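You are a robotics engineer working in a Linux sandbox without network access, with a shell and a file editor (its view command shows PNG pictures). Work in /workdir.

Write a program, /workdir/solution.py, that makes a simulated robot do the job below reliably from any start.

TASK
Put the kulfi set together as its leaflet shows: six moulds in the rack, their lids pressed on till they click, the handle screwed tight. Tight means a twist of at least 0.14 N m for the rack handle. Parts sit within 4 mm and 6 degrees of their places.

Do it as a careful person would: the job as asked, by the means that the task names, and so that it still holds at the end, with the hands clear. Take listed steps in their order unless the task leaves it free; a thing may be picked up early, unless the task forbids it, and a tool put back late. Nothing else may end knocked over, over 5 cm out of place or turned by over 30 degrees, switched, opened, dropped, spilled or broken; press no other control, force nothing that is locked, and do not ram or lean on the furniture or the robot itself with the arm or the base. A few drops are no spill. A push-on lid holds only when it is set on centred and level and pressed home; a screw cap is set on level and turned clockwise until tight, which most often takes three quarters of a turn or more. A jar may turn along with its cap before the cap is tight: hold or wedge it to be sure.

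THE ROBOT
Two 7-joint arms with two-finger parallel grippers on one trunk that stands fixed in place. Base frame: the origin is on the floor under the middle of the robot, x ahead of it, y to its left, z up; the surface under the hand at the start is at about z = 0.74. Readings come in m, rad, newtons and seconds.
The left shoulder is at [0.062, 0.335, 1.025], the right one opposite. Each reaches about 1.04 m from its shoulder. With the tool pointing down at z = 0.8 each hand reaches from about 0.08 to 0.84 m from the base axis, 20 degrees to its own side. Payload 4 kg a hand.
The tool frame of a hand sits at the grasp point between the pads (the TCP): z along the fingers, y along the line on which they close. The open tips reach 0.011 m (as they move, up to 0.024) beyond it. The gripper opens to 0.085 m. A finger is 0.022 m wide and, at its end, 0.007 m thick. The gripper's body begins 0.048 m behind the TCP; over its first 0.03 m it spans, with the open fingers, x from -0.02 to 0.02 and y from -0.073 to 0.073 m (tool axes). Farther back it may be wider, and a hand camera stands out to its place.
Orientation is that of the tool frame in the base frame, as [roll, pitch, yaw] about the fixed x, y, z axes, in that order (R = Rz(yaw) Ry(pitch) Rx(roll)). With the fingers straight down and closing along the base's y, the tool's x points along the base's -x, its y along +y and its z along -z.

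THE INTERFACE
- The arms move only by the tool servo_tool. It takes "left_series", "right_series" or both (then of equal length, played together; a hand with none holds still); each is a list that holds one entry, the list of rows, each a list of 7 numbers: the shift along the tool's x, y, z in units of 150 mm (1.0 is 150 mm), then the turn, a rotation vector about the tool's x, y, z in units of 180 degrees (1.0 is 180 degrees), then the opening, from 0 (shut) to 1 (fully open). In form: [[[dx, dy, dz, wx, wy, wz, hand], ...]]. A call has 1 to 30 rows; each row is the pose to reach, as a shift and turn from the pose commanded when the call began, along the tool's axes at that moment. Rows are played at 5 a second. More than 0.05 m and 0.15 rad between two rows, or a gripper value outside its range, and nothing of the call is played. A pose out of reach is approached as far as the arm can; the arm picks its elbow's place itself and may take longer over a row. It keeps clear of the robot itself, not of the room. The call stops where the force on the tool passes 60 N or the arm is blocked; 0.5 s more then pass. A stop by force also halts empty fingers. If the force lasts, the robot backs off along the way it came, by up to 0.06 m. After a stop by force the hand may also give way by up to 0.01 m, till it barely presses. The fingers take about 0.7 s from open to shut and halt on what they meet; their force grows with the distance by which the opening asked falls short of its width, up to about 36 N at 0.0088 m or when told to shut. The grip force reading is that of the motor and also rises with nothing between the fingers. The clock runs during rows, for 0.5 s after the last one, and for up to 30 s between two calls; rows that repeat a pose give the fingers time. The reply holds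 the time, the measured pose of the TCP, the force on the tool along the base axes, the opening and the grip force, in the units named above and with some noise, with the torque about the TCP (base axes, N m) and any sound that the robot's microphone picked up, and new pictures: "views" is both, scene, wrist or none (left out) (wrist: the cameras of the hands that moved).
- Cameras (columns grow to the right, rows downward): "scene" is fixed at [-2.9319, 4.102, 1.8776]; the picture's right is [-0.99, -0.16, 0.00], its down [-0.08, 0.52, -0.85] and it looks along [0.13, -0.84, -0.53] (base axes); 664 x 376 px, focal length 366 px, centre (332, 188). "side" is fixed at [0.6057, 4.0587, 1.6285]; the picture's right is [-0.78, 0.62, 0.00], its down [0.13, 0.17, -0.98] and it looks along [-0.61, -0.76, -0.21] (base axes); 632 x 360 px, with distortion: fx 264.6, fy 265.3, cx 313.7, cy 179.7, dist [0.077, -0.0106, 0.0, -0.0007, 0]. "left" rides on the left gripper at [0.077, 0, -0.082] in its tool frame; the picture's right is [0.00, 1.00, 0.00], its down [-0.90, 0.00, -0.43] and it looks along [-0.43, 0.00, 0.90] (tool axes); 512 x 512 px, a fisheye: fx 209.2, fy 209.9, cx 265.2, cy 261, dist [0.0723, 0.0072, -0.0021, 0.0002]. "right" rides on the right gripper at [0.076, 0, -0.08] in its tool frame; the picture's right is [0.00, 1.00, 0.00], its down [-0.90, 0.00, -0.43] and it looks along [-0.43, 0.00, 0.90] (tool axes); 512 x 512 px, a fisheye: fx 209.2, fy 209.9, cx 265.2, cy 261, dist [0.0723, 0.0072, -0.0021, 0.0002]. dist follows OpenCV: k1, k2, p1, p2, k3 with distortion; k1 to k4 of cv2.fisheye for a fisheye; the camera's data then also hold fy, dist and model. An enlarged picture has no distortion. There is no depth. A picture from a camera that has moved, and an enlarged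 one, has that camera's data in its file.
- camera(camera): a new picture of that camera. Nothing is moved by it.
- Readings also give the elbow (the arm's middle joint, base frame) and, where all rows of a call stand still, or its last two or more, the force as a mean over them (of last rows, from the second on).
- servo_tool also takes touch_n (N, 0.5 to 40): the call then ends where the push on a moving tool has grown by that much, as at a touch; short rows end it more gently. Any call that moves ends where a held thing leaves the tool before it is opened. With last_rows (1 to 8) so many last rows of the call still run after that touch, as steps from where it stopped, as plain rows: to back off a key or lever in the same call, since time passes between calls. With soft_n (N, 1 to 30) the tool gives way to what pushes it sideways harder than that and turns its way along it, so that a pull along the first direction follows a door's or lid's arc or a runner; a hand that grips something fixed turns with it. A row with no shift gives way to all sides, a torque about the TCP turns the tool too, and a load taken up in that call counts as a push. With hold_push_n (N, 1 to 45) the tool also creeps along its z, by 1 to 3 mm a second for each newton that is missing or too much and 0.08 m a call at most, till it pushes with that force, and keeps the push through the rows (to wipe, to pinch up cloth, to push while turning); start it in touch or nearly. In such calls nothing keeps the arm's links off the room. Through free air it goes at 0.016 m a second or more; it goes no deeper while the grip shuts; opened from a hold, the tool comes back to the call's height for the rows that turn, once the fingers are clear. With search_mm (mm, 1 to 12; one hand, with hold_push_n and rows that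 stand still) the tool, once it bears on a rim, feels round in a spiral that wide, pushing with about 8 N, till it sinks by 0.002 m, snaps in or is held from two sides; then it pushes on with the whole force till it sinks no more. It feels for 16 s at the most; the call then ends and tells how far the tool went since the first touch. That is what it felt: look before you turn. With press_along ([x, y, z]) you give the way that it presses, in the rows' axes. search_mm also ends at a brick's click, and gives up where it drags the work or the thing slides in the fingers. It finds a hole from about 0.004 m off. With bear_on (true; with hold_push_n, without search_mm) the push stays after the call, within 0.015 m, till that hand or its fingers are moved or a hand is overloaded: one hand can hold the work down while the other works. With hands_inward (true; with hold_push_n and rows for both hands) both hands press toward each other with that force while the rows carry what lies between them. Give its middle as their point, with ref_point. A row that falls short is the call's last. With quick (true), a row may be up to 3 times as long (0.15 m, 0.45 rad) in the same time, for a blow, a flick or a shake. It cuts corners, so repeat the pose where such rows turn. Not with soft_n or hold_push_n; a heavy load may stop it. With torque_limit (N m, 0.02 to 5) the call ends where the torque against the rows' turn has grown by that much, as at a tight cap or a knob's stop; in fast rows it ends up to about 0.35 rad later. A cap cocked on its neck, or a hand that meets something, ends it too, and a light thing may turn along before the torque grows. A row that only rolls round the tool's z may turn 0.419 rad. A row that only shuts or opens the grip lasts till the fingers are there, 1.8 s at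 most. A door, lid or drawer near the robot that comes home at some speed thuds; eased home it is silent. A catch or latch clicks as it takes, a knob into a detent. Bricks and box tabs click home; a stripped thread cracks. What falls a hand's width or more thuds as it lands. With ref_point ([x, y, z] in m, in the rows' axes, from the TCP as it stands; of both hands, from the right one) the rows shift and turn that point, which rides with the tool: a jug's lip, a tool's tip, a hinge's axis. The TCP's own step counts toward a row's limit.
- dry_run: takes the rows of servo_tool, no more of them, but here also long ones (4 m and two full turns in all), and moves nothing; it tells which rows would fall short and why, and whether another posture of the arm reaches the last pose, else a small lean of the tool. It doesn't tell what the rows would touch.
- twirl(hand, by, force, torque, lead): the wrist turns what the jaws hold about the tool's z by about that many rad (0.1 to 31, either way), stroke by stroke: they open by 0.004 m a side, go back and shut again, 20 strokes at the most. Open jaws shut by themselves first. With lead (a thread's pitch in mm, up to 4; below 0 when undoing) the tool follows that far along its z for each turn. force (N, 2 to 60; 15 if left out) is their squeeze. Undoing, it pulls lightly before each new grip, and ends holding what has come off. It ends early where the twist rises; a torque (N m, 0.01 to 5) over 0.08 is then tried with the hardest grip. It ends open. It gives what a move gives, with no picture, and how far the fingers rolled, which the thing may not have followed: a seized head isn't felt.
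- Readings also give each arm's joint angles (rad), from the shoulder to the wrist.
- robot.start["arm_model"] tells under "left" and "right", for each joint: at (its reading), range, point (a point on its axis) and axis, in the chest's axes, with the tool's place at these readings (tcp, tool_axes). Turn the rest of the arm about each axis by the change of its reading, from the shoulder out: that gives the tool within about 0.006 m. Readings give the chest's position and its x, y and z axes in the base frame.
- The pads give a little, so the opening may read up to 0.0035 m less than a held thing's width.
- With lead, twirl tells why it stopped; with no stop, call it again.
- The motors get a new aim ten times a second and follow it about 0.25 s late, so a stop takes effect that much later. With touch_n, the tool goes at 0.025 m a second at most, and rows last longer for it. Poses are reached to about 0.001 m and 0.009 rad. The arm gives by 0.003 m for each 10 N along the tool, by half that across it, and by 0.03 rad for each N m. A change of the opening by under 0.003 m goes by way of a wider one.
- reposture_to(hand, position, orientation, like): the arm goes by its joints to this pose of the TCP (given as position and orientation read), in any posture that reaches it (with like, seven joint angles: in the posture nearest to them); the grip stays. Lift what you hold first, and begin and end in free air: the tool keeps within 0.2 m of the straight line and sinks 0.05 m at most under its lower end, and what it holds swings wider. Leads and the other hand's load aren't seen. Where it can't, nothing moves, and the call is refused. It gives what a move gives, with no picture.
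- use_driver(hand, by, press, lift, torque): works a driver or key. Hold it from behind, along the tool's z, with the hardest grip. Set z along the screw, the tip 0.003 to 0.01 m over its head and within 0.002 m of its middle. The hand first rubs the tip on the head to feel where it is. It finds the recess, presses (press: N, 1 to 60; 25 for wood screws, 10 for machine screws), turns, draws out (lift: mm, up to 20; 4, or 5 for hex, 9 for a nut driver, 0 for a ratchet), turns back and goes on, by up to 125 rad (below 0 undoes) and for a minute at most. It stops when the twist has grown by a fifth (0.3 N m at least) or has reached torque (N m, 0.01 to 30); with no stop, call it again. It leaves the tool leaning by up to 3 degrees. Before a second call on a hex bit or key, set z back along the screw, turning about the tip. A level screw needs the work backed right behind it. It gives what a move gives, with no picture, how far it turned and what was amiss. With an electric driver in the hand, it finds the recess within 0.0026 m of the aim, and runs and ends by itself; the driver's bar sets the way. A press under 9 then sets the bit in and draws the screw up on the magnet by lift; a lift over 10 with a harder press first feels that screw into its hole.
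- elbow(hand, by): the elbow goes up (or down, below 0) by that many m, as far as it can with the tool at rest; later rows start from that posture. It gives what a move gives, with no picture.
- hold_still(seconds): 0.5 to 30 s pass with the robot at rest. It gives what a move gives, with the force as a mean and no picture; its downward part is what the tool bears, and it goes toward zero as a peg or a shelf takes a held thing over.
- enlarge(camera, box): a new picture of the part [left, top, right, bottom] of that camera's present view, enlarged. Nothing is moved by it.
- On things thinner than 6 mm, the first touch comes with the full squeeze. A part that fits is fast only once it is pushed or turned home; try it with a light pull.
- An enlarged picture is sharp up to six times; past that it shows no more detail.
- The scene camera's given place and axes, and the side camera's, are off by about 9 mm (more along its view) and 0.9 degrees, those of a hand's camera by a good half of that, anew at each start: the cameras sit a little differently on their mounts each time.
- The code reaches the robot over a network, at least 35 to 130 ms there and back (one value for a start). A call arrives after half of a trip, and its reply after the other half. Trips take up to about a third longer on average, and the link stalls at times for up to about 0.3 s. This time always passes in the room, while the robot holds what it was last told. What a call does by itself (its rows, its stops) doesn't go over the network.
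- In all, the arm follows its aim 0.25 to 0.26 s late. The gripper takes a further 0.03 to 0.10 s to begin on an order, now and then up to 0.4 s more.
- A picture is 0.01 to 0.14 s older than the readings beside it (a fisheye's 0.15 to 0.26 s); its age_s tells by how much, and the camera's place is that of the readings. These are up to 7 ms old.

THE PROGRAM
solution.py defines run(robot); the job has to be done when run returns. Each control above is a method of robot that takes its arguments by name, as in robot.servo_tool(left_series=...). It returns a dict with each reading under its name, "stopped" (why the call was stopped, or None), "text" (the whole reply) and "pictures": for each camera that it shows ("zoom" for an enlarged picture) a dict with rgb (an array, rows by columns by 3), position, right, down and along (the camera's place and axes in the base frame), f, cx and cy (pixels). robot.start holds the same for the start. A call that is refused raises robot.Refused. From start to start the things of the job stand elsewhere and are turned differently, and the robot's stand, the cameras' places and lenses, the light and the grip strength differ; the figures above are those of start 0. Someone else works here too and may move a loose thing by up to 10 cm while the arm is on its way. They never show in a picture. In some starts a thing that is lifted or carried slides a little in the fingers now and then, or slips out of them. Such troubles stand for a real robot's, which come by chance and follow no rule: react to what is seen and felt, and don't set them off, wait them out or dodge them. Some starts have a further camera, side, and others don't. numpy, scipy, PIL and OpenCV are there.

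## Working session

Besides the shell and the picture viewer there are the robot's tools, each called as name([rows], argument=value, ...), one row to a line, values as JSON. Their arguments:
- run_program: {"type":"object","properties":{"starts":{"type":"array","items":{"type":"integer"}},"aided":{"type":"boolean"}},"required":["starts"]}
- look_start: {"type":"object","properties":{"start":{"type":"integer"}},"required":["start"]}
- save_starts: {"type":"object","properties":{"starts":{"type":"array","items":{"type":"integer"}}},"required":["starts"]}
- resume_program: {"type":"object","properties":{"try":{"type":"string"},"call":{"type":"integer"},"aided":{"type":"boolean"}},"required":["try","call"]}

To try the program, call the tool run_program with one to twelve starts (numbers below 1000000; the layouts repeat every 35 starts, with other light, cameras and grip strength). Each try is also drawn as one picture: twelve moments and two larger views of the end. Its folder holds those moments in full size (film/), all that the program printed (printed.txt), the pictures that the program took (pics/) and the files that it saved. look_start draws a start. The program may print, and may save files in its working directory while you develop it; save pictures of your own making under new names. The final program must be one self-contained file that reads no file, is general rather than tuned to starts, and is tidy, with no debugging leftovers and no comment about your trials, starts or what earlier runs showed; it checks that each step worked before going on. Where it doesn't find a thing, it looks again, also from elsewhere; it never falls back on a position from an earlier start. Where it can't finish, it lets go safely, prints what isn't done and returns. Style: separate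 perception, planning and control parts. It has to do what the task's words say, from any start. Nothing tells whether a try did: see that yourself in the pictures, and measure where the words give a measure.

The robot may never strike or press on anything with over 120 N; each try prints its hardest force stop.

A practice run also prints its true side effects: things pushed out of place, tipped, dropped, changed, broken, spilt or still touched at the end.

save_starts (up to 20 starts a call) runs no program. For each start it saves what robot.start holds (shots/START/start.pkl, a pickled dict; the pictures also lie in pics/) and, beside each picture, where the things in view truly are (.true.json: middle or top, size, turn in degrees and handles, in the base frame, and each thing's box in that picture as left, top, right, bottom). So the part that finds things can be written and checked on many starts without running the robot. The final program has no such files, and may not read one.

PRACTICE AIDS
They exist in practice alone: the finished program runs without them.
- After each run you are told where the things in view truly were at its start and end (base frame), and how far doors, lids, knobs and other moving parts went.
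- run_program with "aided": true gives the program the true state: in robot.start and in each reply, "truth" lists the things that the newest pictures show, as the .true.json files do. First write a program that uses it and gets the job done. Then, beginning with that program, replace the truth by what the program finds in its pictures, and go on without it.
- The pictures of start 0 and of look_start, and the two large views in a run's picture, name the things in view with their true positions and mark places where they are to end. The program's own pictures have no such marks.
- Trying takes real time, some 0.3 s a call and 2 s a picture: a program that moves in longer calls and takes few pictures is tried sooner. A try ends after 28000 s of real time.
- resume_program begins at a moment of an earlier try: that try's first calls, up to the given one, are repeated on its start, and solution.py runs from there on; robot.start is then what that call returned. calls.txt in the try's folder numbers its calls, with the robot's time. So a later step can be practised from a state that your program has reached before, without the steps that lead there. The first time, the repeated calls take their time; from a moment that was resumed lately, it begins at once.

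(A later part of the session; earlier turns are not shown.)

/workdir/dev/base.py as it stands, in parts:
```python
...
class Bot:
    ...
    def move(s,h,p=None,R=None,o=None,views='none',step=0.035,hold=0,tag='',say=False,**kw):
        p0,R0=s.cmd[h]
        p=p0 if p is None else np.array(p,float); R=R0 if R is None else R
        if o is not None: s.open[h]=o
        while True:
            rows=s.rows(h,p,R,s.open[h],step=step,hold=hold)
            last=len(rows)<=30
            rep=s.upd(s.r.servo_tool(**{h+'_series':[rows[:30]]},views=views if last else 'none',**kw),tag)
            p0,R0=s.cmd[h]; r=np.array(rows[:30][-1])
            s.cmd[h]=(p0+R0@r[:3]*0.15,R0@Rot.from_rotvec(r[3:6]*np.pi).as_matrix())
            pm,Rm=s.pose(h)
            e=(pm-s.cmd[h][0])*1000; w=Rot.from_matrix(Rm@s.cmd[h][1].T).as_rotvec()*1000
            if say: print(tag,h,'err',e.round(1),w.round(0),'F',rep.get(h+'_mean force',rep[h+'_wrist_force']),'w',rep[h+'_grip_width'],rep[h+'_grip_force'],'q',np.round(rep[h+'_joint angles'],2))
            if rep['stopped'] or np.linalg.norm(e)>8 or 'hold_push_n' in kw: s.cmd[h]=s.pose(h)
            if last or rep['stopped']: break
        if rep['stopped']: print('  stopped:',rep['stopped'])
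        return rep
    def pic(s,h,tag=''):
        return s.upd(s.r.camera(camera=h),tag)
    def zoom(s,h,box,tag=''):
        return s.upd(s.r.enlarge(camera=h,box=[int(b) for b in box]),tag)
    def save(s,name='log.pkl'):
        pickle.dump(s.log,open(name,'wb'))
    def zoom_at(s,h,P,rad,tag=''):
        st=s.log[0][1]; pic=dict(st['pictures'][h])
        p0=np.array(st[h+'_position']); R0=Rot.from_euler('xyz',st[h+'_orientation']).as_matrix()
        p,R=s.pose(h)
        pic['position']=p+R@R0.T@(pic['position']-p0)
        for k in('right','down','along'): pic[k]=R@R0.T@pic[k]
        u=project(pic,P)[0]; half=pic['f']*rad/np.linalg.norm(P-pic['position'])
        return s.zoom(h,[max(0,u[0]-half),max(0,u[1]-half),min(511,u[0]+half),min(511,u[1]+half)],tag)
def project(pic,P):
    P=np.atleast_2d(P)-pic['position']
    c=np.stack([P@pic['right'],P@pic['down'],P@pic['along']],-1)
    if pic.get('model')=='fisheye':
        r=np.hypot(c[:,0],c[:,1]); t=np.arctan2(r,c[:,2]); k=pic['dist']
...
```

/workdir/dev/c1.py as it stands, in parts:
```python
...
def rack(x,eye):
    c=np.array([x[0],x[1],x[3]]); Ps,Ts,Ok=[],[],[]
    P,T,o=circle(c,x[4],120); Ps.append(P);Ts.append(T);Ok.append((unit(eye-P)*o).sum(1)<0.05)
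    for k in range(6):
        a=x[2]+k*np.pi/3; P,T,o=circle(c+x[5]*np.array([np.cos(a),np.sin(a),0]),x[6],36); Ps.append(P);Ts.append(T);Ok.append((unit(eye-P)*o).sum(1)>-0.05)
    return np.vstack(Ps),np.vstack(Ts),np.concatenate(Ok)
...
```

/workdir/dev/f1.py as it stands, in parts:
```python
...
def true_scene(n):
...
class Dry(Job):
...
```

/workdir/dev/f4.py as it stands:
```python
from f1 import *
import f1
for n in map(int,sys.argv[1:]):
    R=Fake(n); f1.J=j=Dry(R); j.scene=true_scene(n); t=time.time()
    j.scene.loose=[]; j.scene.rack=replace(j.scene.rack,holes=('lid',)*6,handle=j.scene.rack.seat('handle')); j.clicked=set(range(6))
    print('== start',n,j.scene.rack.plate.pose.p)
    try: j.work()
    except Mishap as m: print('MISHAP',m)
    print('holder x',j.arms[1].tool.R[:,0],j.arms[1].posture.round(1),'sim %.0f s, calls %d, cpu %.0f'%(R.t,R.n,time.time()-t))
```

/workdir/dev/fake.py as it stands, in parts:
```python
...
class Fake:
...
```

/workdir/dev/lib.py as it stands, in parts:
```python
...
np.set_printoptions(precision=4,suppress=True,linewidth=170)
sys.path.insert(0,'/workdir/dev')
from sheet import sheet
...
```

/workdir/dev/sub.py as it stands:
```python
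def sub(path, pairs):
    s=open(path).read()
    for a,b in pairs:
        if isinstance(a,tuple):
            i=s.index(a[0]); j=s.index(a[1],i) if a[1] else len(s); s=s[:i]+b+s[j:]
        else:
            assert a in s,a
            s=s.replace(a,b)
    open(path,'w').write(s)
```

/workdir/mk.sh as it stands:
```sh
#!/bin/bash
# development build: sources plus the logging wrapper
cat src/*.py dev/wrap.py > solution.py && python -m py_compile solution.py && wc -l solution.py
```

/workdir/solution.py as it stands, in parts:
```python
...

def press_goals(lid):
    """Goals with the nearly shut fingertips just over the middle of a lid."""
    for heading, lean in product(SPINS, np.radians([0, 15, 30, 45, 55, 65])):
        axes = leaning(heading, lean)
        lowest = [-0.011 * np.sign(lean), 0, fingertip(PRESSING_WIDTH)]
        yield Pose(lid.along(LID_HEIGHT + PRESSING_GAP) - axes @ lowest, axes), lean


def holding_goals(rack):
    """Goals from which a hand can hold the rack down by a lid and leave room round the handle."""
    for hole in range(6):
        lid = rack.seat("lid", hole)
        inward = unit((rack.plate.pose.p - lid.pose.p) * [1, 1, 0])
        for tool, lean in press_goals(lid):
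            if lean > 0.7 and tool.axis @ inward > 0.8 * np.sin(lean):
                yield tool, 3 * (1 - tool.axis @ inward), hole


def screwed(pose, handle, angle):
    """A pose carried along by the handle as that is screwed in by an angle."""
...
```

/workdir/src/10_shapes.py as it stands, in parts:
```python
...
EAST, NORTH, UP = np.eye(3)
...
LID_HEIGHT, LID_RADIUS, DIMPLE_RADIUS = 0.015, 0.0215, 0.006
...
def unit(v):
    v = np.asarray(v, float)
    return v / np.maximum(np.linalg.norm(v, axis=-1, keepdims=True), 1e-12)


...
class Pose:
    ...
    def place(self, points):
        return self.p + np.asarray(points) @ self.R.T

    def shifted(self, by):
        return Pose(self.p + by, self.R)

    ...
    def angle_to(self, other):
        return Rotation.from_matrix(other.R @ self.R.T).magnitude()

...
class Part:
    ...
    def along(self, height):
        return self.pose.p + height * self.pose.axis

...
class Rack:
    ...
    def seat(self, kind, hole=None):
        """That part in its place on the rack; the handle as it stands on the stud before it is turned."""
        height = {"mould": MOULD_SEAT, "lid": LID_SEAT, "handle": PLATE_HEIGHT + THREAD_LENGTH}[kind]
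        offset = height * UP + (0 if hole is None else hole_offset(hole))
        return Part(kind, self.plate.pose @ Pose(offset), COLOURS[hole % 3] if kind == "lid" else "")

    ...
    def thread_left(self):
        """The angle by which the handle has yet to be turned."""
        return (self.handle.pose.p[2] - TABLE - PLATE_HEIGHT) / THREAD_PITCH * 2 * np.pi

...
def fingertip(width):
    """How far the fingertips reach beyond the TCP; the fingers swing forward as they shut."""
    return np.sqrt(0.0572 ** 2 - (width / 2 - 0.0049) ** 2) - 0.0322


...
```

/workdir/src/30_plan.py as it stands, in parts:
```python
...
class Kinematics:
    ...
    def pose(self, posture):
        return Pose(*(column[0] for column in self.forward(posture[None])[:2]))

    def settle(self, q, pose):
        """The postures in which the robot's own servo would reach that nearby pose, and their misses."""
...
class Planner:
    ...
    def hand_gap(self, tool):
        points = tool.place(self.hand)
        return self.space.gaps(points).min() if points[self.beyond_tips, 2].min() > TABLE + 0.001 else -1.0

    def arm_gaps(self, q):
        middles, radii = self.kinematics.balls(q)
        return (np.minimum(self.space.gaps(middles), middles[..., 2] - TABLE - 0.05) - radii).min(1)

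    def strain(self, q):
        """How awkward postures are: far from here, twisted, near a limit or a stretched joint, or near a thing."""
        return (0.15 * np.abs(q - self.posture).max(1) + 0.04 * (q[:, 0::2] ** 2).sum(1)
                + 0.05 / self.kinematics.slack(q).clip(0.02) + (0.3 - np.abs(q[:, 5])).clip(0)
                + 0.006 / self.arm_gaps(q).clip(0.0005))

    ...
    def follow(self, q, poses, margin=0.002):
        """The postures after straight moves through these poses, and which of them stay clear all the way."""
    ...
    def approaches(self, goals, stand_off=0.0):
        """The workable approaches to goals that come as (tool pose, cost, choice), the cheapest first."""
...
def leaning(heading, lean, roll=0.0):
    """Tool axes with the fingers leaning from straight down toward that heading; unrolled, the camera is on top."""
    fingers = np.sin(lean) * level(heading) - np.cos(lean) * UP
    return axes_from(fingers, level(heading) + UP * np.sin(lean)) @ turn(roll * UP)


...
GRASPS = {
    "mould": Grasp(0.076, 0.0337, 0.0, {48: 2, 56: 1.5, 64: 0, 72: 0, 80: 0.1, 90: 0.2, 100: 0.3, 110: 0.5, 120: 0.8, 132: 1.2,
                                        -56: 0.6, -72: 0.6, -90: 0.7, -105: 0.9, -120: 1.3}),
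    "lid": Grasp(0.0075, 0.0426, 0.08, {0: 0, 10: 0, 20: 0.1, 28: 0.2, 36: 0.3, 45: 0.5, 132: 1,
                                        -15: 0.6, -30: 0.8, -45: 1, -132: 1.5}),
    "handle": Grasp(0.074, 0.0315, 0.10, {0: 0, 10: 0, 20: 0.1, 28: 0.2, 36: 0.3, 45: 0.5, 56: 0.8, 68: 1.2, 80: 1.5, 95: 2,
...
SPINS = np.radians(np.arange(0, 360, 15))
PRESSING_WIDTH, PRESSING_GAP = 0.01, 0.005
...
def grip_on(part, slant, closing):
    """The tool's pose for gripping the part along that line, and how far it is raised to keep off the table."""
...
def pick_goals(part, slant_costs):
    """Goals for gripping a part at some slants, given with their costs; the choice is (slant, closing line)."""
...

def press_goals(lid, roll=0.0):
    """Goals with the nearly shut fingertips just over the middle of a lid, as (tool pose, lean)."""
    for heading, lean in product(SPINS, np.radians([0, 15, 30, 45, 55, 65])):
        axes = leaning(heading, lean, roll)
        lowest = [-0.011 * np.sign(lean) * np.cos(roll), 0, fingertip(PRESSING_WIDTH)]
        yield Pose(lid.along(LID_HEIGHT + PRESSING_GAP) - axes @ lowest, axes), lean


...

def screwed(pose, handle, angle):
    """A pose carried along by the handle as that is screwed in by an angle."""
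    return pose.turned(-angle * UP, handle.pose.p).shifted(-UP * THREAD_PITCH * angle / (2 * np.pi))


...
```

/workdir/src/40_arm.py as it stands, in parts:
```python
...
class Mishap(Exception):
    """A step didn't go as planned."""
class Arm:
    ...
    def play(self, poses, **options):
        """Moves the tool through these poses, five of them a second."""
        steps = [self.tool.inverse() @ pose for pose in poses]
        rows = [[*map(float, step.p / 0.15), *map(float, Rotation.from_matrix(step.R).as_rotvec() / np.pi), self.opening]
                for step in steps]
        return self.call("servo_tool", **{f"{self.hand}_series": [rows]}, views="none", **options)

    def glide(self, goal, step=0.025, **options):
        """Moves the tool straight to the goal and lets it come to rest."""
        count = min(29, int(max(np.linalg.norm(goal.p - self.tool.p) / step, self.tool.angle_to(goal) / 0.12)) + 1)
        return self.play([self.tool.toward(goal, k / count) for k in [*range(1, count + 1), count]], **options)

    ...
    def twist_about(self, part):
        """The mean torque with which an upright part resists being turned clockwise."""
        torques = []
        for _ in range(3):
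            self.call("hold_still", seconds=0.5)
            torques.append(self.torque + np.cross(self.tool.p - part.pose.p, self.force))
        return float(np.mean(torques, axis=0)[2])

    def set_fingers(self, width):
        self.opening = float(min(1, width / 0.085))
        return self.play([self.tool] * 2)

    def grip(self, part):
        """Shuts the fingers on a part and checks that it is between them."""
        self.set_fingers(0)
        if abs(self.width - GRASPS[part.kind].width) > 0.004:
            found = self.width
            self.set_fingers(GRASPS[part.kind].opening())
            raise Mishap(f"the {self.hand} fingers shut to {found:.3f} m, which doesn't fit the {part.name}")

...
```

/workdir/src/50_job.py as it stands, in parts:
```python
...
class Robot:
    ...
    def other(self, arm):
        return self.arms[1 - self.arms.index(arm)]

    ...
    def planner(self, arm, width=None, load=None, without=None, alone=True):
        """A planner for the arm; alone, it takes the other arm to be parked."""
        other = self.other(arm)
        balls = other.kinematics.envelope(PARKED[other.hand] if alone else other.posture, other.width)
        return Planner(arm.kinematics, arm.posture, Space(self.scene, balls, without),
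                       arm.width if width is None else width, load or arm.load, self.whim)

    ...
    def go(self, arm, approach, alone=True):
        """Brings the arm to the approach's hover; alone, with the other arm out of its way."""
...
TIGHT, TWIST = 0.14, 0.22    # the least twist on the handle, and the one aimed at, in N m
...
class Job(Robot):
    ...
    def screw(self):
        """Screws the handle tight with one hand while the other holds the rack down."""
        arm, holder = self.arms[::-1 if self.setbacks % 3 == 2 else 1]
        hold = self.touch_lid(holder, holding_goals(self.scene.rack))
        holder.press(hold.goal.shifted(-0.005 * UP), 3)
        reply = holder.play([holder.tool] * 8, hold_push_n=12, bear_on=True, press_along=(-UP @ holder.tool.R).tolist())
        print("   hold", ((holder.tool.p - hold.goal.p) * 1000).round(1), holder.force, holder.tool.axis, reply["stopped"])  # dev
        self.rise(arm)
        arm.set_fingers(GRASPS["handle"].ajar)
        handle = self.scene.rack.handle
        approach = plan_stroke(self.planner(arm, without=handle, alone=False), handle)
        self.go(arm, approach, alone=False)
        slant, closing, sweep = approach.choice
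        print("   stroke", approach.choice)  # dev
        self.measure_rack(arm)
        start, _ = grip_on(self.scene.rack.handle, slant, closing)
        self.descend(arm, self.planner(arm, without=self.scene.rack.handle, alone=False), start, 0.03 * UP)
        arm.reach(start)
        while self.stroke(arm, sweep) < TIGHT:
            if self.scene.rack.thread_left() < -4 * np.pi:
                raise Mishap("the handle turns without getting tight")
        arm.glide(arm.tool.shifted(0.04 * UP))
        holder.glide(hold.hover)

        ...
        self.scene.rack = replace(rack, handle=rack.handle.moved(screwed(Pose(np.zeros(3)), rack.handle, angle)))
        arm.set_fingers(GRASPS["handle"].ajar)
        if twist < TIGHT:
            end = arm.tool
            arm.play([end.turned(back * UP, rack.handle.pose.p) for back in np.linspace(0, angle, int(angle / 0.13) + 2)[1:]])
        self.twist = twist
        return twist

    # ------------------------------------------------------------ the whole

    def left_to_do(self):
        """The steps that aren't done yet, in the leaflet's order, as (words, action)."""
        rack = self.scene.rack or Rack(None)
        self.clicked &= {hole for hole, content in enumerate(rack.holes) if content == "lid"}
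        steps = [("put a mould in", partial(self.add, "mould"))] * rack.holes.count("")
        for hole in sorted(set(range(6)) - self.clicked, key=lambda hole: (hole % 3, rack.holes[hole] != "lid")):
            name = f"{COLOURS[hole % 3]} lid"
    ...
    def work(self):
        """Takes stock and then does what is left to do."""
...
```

```bash
cd /workdir/dev && cat > /tmp/q.py <<'E'
import sys; sys.path.insert(0,'/workdir/dev')
from f1 import *
import f1,lib
n=int(sys.argv[1])
R=Fake(n); f1.J=j=Dry(R); j.scene=true_scene(n)
j.scene.loose=[]; j.scene.rack=replace(j.scene.rack,holes=('lid',)*6,handle=j.scene.rack.seat('handle')); j.clicked=set(range(6))
def ps(planner,handle):
    for slant in (0,8):
        for ap in planner.approaches(pick_goals(handle,{slant:0}),0.1):
            q,good=planner.follow(ap.posture[None],[ap.hover,ap.goal]); row=[]
            for s in np.arange(0,3.3,0.4):
                P=screwed(ap.goal,handle,s); q,m=planner.kinematics.settle(q,P)
                row.append('%3.0f/%3.0f/%.1f'%(planner.hand_gap(P)*1e3,planner.arm_gaps(q)[0]*1e3,planner.strain(q)[0]))
            print(slant,ap.goal.R[:,0].round(1),' '.join(row))
    sys.exit()
lib.plan_stroke=ps
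j.work()
E
python /tmp/q.py 1 | head -30
```

```text
   hold [ 0. -0. -1.] [-0.2  0.3  0. ] [ 0.2346 -0.8754 -0.4226] None
0 [-0.3  1.   0. ]  17/106/0.4   9/121/0.3   0/136/0.2  -1/138/0.2  -1/140/0.2  -1/143/0.2   1/145/0.2  10/147/0.3  17/149/0.4
0 [0. 1. 0.]  12/106/0.3   3/121/0.3  -2/136/0.2  -1/138/0.2  -1/140/0.2  -1/143/0.2   6/145/0.3  15/147/0.4  11/149/0.5
0 [ 0.3 -1.   0. ]  17/159/0.4   9/161/0.5   0/122/0.6  -1/115/0.7  -1/108/0.9  -1/101/1.7   1/ 95/3.6  10/ 91/3.8  17/ 87/4.0
0 [ 0.5 -0.9  0. ]  12/159/0.3  15/161/0.4   6/122/0.5  -1/115/0.7  -1/108/0.8  -2/101/1.0  -1/ 95/3.5   3/ 91/3.7  13/ 87/3.9
0 [-0.5  0.9  0. ]  12/106/0.4  15/121/0.3   6/136/0.3  -1/138/0.2  -1/140/0.2  -2/143/0.2  -1/145/0.2   3/147/0.3  13/149/0.4
0 [ 0. -1.  0.]  12/159/0.4   3/161/0.6  -2/122/0.7  -1/115/0.9  -1/108/1.2  -1/101/3.6   6/ 95/3.7  15/ 91/3.9  11/ 87/4.1
0 [0.3 1.  0. ]   6/140/0.3  -1/142/0.2  -1/145/0.2  -2/147/0.2  -1/149/0.2   3/151/0.3  13/154/0.3  14/156/0.4   5/159/0.5
0 [ 0.7 -0.7  0. ]   5/149/0.3  15/152/0.4  12/154/0.5   3/156/0.6  -2/159/0.7  -1/161/0.9  -1/122/1.9  -1/114/3.6   7/107/3.7
0 [-0.3 -1.   0. ]   6/159/0.5  -1/161/0.6  -1/122/0.8  -2/115/1.1  -1/108/3.5   3/101/3.7  13/ 95/3.9  14/ 91/4.0   5/ 87/4.2
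0 [-0.7  0.7  0. ]   5/106/0.5  15/121/0.4  12/136/0.3   3/138/0.2  -2/140/0.2  -1/143/0.2  -1/145/0.2  -1/147/0.2   7/149/0.3
8 [ 0.3 -1.   0.1]  18/126/0.4  10/122/0.5   1/121/0.6  -1/123/0.8  -1/124/1.0  -0/125/3.5   1/122/3.6   9/117/3.8  16/109/3.9
8 [-0.3  1.   0.1]  17/ 83/0.4   9/ 97/0.3   0/118/0.2   0/137/0.2  -1/142/0.2  -1/146/0.2   1/150/0.3  11/151/0.3  18/143/0.4
8 [ 0.5 -0.9  0.1]  13/122/0.4  16/116/0.5   7/115/0.6  -1/116/0.7  -1/118/0.8  -1/120/1.1  -1/120/3.5   3/117/3.7  12/111/3.8
8 [0.  1.  0.1]  12/ 79/0.4   3/ 98/0.3  -1/123/0.2  -1/138/0.2  -1/143/0.2  -1/147/0.2   7/151/0.3  17/152/0.4  12/146/0.5
8 [ 0.  -1.   0.1]  13/129/0.5   4/127/0.6  -2/127/0.7  -2/129/0.9  -1/129/1.4  -1/128/3.5   6/123/3.7  15/116/3.9  10/105/4.0
8 [-0.5  0.9  0.1]  11/ 88/0.5  14/ 98/0.4   5/115/0.3  -1/136/0.2  -1/140/0.2  -2/145/0.2  -2/149/0.2   4/153/0.3  14/141/0.4
8 [ 0.7 -0.7  0.1]   6/161/0.3  16/111/0.4  13/107/0.5   3/108/0.6  -2/111/0.7  -2/114/0.9  -1/116/1.2  -1/116/3.6   6/112/3.7
8 [0.3 1.  0.1]   6/137/0.3  -1/140/0.2  -1/144/0.2  -2/148/0.2  -2/153/0.2   4/157/0.3  14/127/0.4  15/121/0.5   5/119/0.6
8 [-0.3 -1.   0.1]   7/133/0.6  -1/132/0.7  -1/133/0.8  -1/134/1.2  -1/133/3.5   3/129/3.6  12/122/3.8  13/113/4.0   4/101/4.2
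8 [-0.7  0.7  0.1]   5/ 95/0.6  14/101/0.5  11/113/0.4   2/132/0.3  -1/139/0.2  -1/143/0.2  -1/148/0.2  -1/152/0.2   8/142/0.3
```

```bash
cd /workdir && cat > /tmp/e.py <<'E'
import sys; sys.path.insert(0,'/workdir/dev')
from sub import sub
sub('src/30_plan.py',[(("def press_goals","def screwed"),'''def press_goals(lid):
    """Goals with the nearly shut fingertips just over the middle of a lid, as (tool pose, lean)."""
    for heading, lean in product(SPINS, np.radians([0, 15, 30, 45, 55, 65])):
        axes = leaning(heading, lean)
        lowest = [-0.011 * np.sign(lean), 0, fingertip(PRESSING_WIDTH)]
        yield Pose(lid.along(LID_HEIGHT + PRESSING_GAP) - axes @ lowest, axes), lean


def holding_goals(rack):
    """Goals from which a hand can hold the rack down by a lid and leave room round the handle."""
    for hole in range(6):
        lid = rack.seat("lid", hole)
        inward = unit((rack.plate.pose.p - lid.pose.p) * [1, 1, 0])
        for tool, lean in press_goals(lid):
            if lean > 0.7 and tool.axis @ inward > 0.8 * np.sin(lean):
                yield tool.shifted(-0.009 * inward), 6 * (1 - tool.axis @ inward), hole


''')])
E
python /tmp/e.py && cd dev && (timeout 550 python f4.py 0 1 2 3 4 5 > /tmp/a.txt & timeout 550 python f4.py 6 7 8 9 10 11 >/tmp/b.txt; wait); cat /tmp/a.txt /tmp/b.txt | grep "stroke\|hold \|short\|MISH" | cut -c1-200
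```

```text
   hold [ 0. -0. -1.] [-0.3 -0.1 -0.2] [ 0.     -0.9063 -0.4226] None
   stroke (0, array([-0.866,  0.5  ,  0.   ]), np.float64(3.0000000000000004))
   hold [ 0. -0. -1.] [-0.2  0.3  0. ] [ 0.     -0.9063 -0.4226] None
   stroke (0, array([-0.866,  0.5  ,  0.   ]), np.float64(3.0000000000000004))
   hold [ 0.  0. -1.] [ 0.5 -0.1  0.4] [-0.2346 -0.8754 -0.4226] None
   stroke (0, array([-0.7071,  0.7071,  0.    ]), np.float64(3.0000000000000004))
   hold [ 0.  0. -1.] [ 0.5  0.5 -0.8] [-0.     -0.9063 -0.4226] None
   stroke (0, array([-0.866,  0.5  ,  0.   ]), np.float64(3.0000000000000004))
   hold [-0. -0. -1.] [-0.1 -0.1 -0.4] [-0.2346 -0.8754 -0.4226] None
   stroke (0, array([-0.7071,  0.7071,  0.    ]), np.float64(3.0000000000000004))
   hold [ 0. -0. -1.] [ 0.6  0.4 -0.5] [ 0.     -0.9063 -0.4226] None
   stroke (0, array([-0.866,  0.5  ,  0.   ]), np.float64(3.0000000000000004))
   hold [ 0. -0. -1.] [0.5 0.  0.3] [-0.     -0.9063 -0.4226] None
   stroke (0, array([-0.866,  0.5  ,  0.   ]), np.float64(3.0000000000000004))
   hold [-0. -0. -1.] [ 0.4 -0.9  0.8] [-0.     -0.9063 -0.4226] None
   stroke (0, array([-0.866,  0.5  ,  0.   ]), np.float64(3.0000000000000004))
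   hold [-0. -0. -1.] [-0.5 -0.1 -0.2] [-0.4532 -0.7849 -0.4226] None
   stroke (0, array([-0.5  ,  0.866,  0.   ]), np.float64(3.0000000000000004))
   hold [ 0.  0. -1.] [ 0.  -0.4 -0.1] [-0.2346 -0.8754 -0.4226] None
   stroke (0, array([-0.7071,  0.7071,  0.    ]), np.float64(3.0000000000000004))
   hold [ 0. -0. -1.] [0.7 0.  0.7] [ 0.2346 -0.8754 -0.4226] None
   stroke (8, array([-0.9659,  0.2588,  0.    ]), np.float64(2.8000000000000003))
   hold [ 0.  0. -1.] [-0.2  0.3  0.3] [-0.     -0.9063 -0.4226] None
   stroke (0, array([-0.866,  0.5  ,  0.   ]), np.float64(3.0000000000000004))
```

```bash
cd /workdir && cat > /tmp/e.py <<'E'
import sys; sys.path.insert(0,'/workdir/dev')
from sub import sub
sub('src/50_job.py',[(("        while self.stroke(arm, sweep) < TIGHT:","    # ------------------------------------------------------------ the whole"),'''        while True:
            angle = self.stroke(arm, sweep)
            if self.twist >= TIGHT:
                break
            if self.scene.rack.thread_left() < -4 * np.pi:
                raise Mishap("the handle turns without getting tight")
            start, _ = grip_on(self.scene.rack.handle, slant, closing)
            arm.play([screwed(start, self.scene.rack.handle, back) for back in [*spaced(angle, 0, 0.13), 0]])
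        arm.glide(arm.tool.shifted(0.04 * UP))
        holder.glide(hold.hover)

    def stroke(self, arm, sweep):
        """Grips the handle, turns it by up to the sweep, slowly near the thread's end, and lets go. Returns the angle."""
        rack = self.scene.rack
        arm.grip(rack.handle)
        start, angle, self.twist = arm.tool, 0.0, 0.0
        print("   grip", ((start.place(0.013 * UP) - rack.handle.along(0.074)) * 1000).round(1), arm.force, arm.torque, arm.width)  # dev
        while angle < sweep - 0.05 and self.twist < TWIST - 0.03:
            free = rack.thread_left() - 2 - angle
            if free > 0.3 and self.twist < 0.05:
                steps, limit = spaced(angle, min(sweep, angle + free), 0.13), 0.08
            else:
                steps, limit = spaced(angle, sweep, 0.02)[:30], TWIST - self.twist
            reply = arm.play([screwed(start, rack.handle, step) for step in steps], torque_limit=limit)
            angle, self.twist = arm.tool.angle_to(start), arm.twist_about(rack.handle)
            print("   turn", round(limit, 2), round(angle, 2), "left", round(rack.thread_left() - angle, 2), bool(reply["stopped"]), reply.get("heard"), "twist", round(self.twist, 3), arm.force, reply[self.other(arm).hand + "_wrist_force"])  # dev
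        self.scene.rack = replace(rack, handle=replace(rack.handle, pose=screwed(rack.handle.pose, rack.handle, angle)))
        arm.set_fingers(GRASPS["handle"].ajar)
        return angle

''')])
sub('src/30_plan.py',[("def screwed(",'''def spaced(start, end, step):
    """Even steps of at most that size, from just after the start to the end."""
    return np.linspace(start, end, int(abs(end - start) / step) + 2)[1:]


def screwed(''')])
E
python /tmp/e.py && ./mk.sh && cd dev && python f4.py 10 | tail -22 | cut -c1-150
```

```text
1809 solution.py
   turn 0.08 2.8 left 15.01 False None twist 0.0 [-0.2  0.9 -0.3] [0.7, 0.0, 0.7]
   grip [-0.  0.  0.] [-0.2  0.9 -0.3] [-0.04  0.    0.01] 0.0315
   turn 0.08 2.8 left 12.21 False None twist 0.0 [-0.2  0.9 -0.3] [0.7, 0.0, 0.7]
   grip [-0.  0. -0.] [-0.2  0.9 -0.3] [-0.04  0.    0.01] 0.0315
   turn 0.08 2.8 left 9.41 False None twist 0.0 [-0.2  0.9 -0.3] [0.7, 0.0, 0.7]
   grip [0. 0. 0.] [-0.2  0.9 -0.3] [-0.04  0.    0.01] 0.0315
   turn 0.08 2.8 left 6.61 False None twist 0.0 [-0.2  0.9 -0.3] [0.7, 0.0, 0.7]
   grip [-0. -0.  0.] [-0.2  0.9 -0.3] [-0.04  0.    0.01] 0.0315
   turn 0.08 2.8 left 3.81 False None twist 0.0 [-0.2  0.9 -0.3] [0.7, 0.0, 0.7]
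   grip [ 0.  0. -0.] [-0.2  0.9 -0.3] [-0.04  0.    0.01] 0.0315
   turn 0.08 1.81 left 2.0 False None twist 0.0 [-0.2  0.9 -0.3] [0.7, 0.0, 0.7]
   turn 0.22 2.4 left 1.41 False None twist 0.0 [-0.2  0.9 -0.3] [0.7, 0.0, 0.7]
   turn 0.22 2.8 left 1.01 False None twist 0.0 [-0.2  0.9 -0.3] [0.7, 0.0, 0.7]
   grip [0. 0. 0.] [-0.2  0.9 -0.3] [-0.04  0.    0.01] 0.0315
   turn 0.22 0.6 left 0.42 False None twist 0.0 [-0.2  0.9 -0.3] [0.7, 0.0, 0.7]
   turn 0.22 1.19 left -0.18 False None twist 0.0 [-0.2  0.9 -0.3] [0.7, 0.0, 0.7]
   turn 0.22 1.79 left -0.77 False None twist 0.0 [-0.2  0.9 -0.3] [0.7, 0.0, 0.7]
   turn 0.22 2.38 left -1.37 False None twist 0.0 [-0.2  0.9 -0.3] [0.7, 0.0, 0.7]
   turn 0.22 2.8 left -1.79 False None twist 0.0 [-0.2  0.9 -0.3] [0.7, 0.0, 0.7]
   grip [ 0. -0.  0.] [-0.2  0.9 -0.3] [-0.04  0.    0.01] 0.0315
   turn 0.22 0.6 left -2.38 False None twist 0.22 [-0.2  0.9 -0.3] [0.7, 0.0, 0.7]
holder x [ 0.1094 -0.4082  0.9063] [-0.4  1.3 -1.   1.4 -0.4  0.4  1.7] sim 252 s, calls 81, cpu 3
```

```bash
cd /workdir && cat > /tmp/e.py <<'E'
import sys; sys.path.insert(0,'/workdir/dev')
from sub import sub
sub('src/50_job.py',[('''            if self.scene.rack.thread_left() < -4 * np.pi:
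                raise Mishap("the handle turns without getting tight")
''','''            if angle < sweep / 2 or self.scene.rack.thread_left() < -4 * np.pi:
                raise Mishap("the handle doesn't get tight")
'''),('''        while angle < sweep - 0.05 and self.twist < TWIST - 0.03:
''','''        for _ in range(10):
'''),('''"_wrist_force"])  # dev
''','''"_wrist_force"])  # dev
            if angle > sweep - 0.05 or self.twist > TWIST - 0.03:
                break
''')])
E
python /tmp/e.py && ./mk.sh
```

```text
1811 solution.py
```

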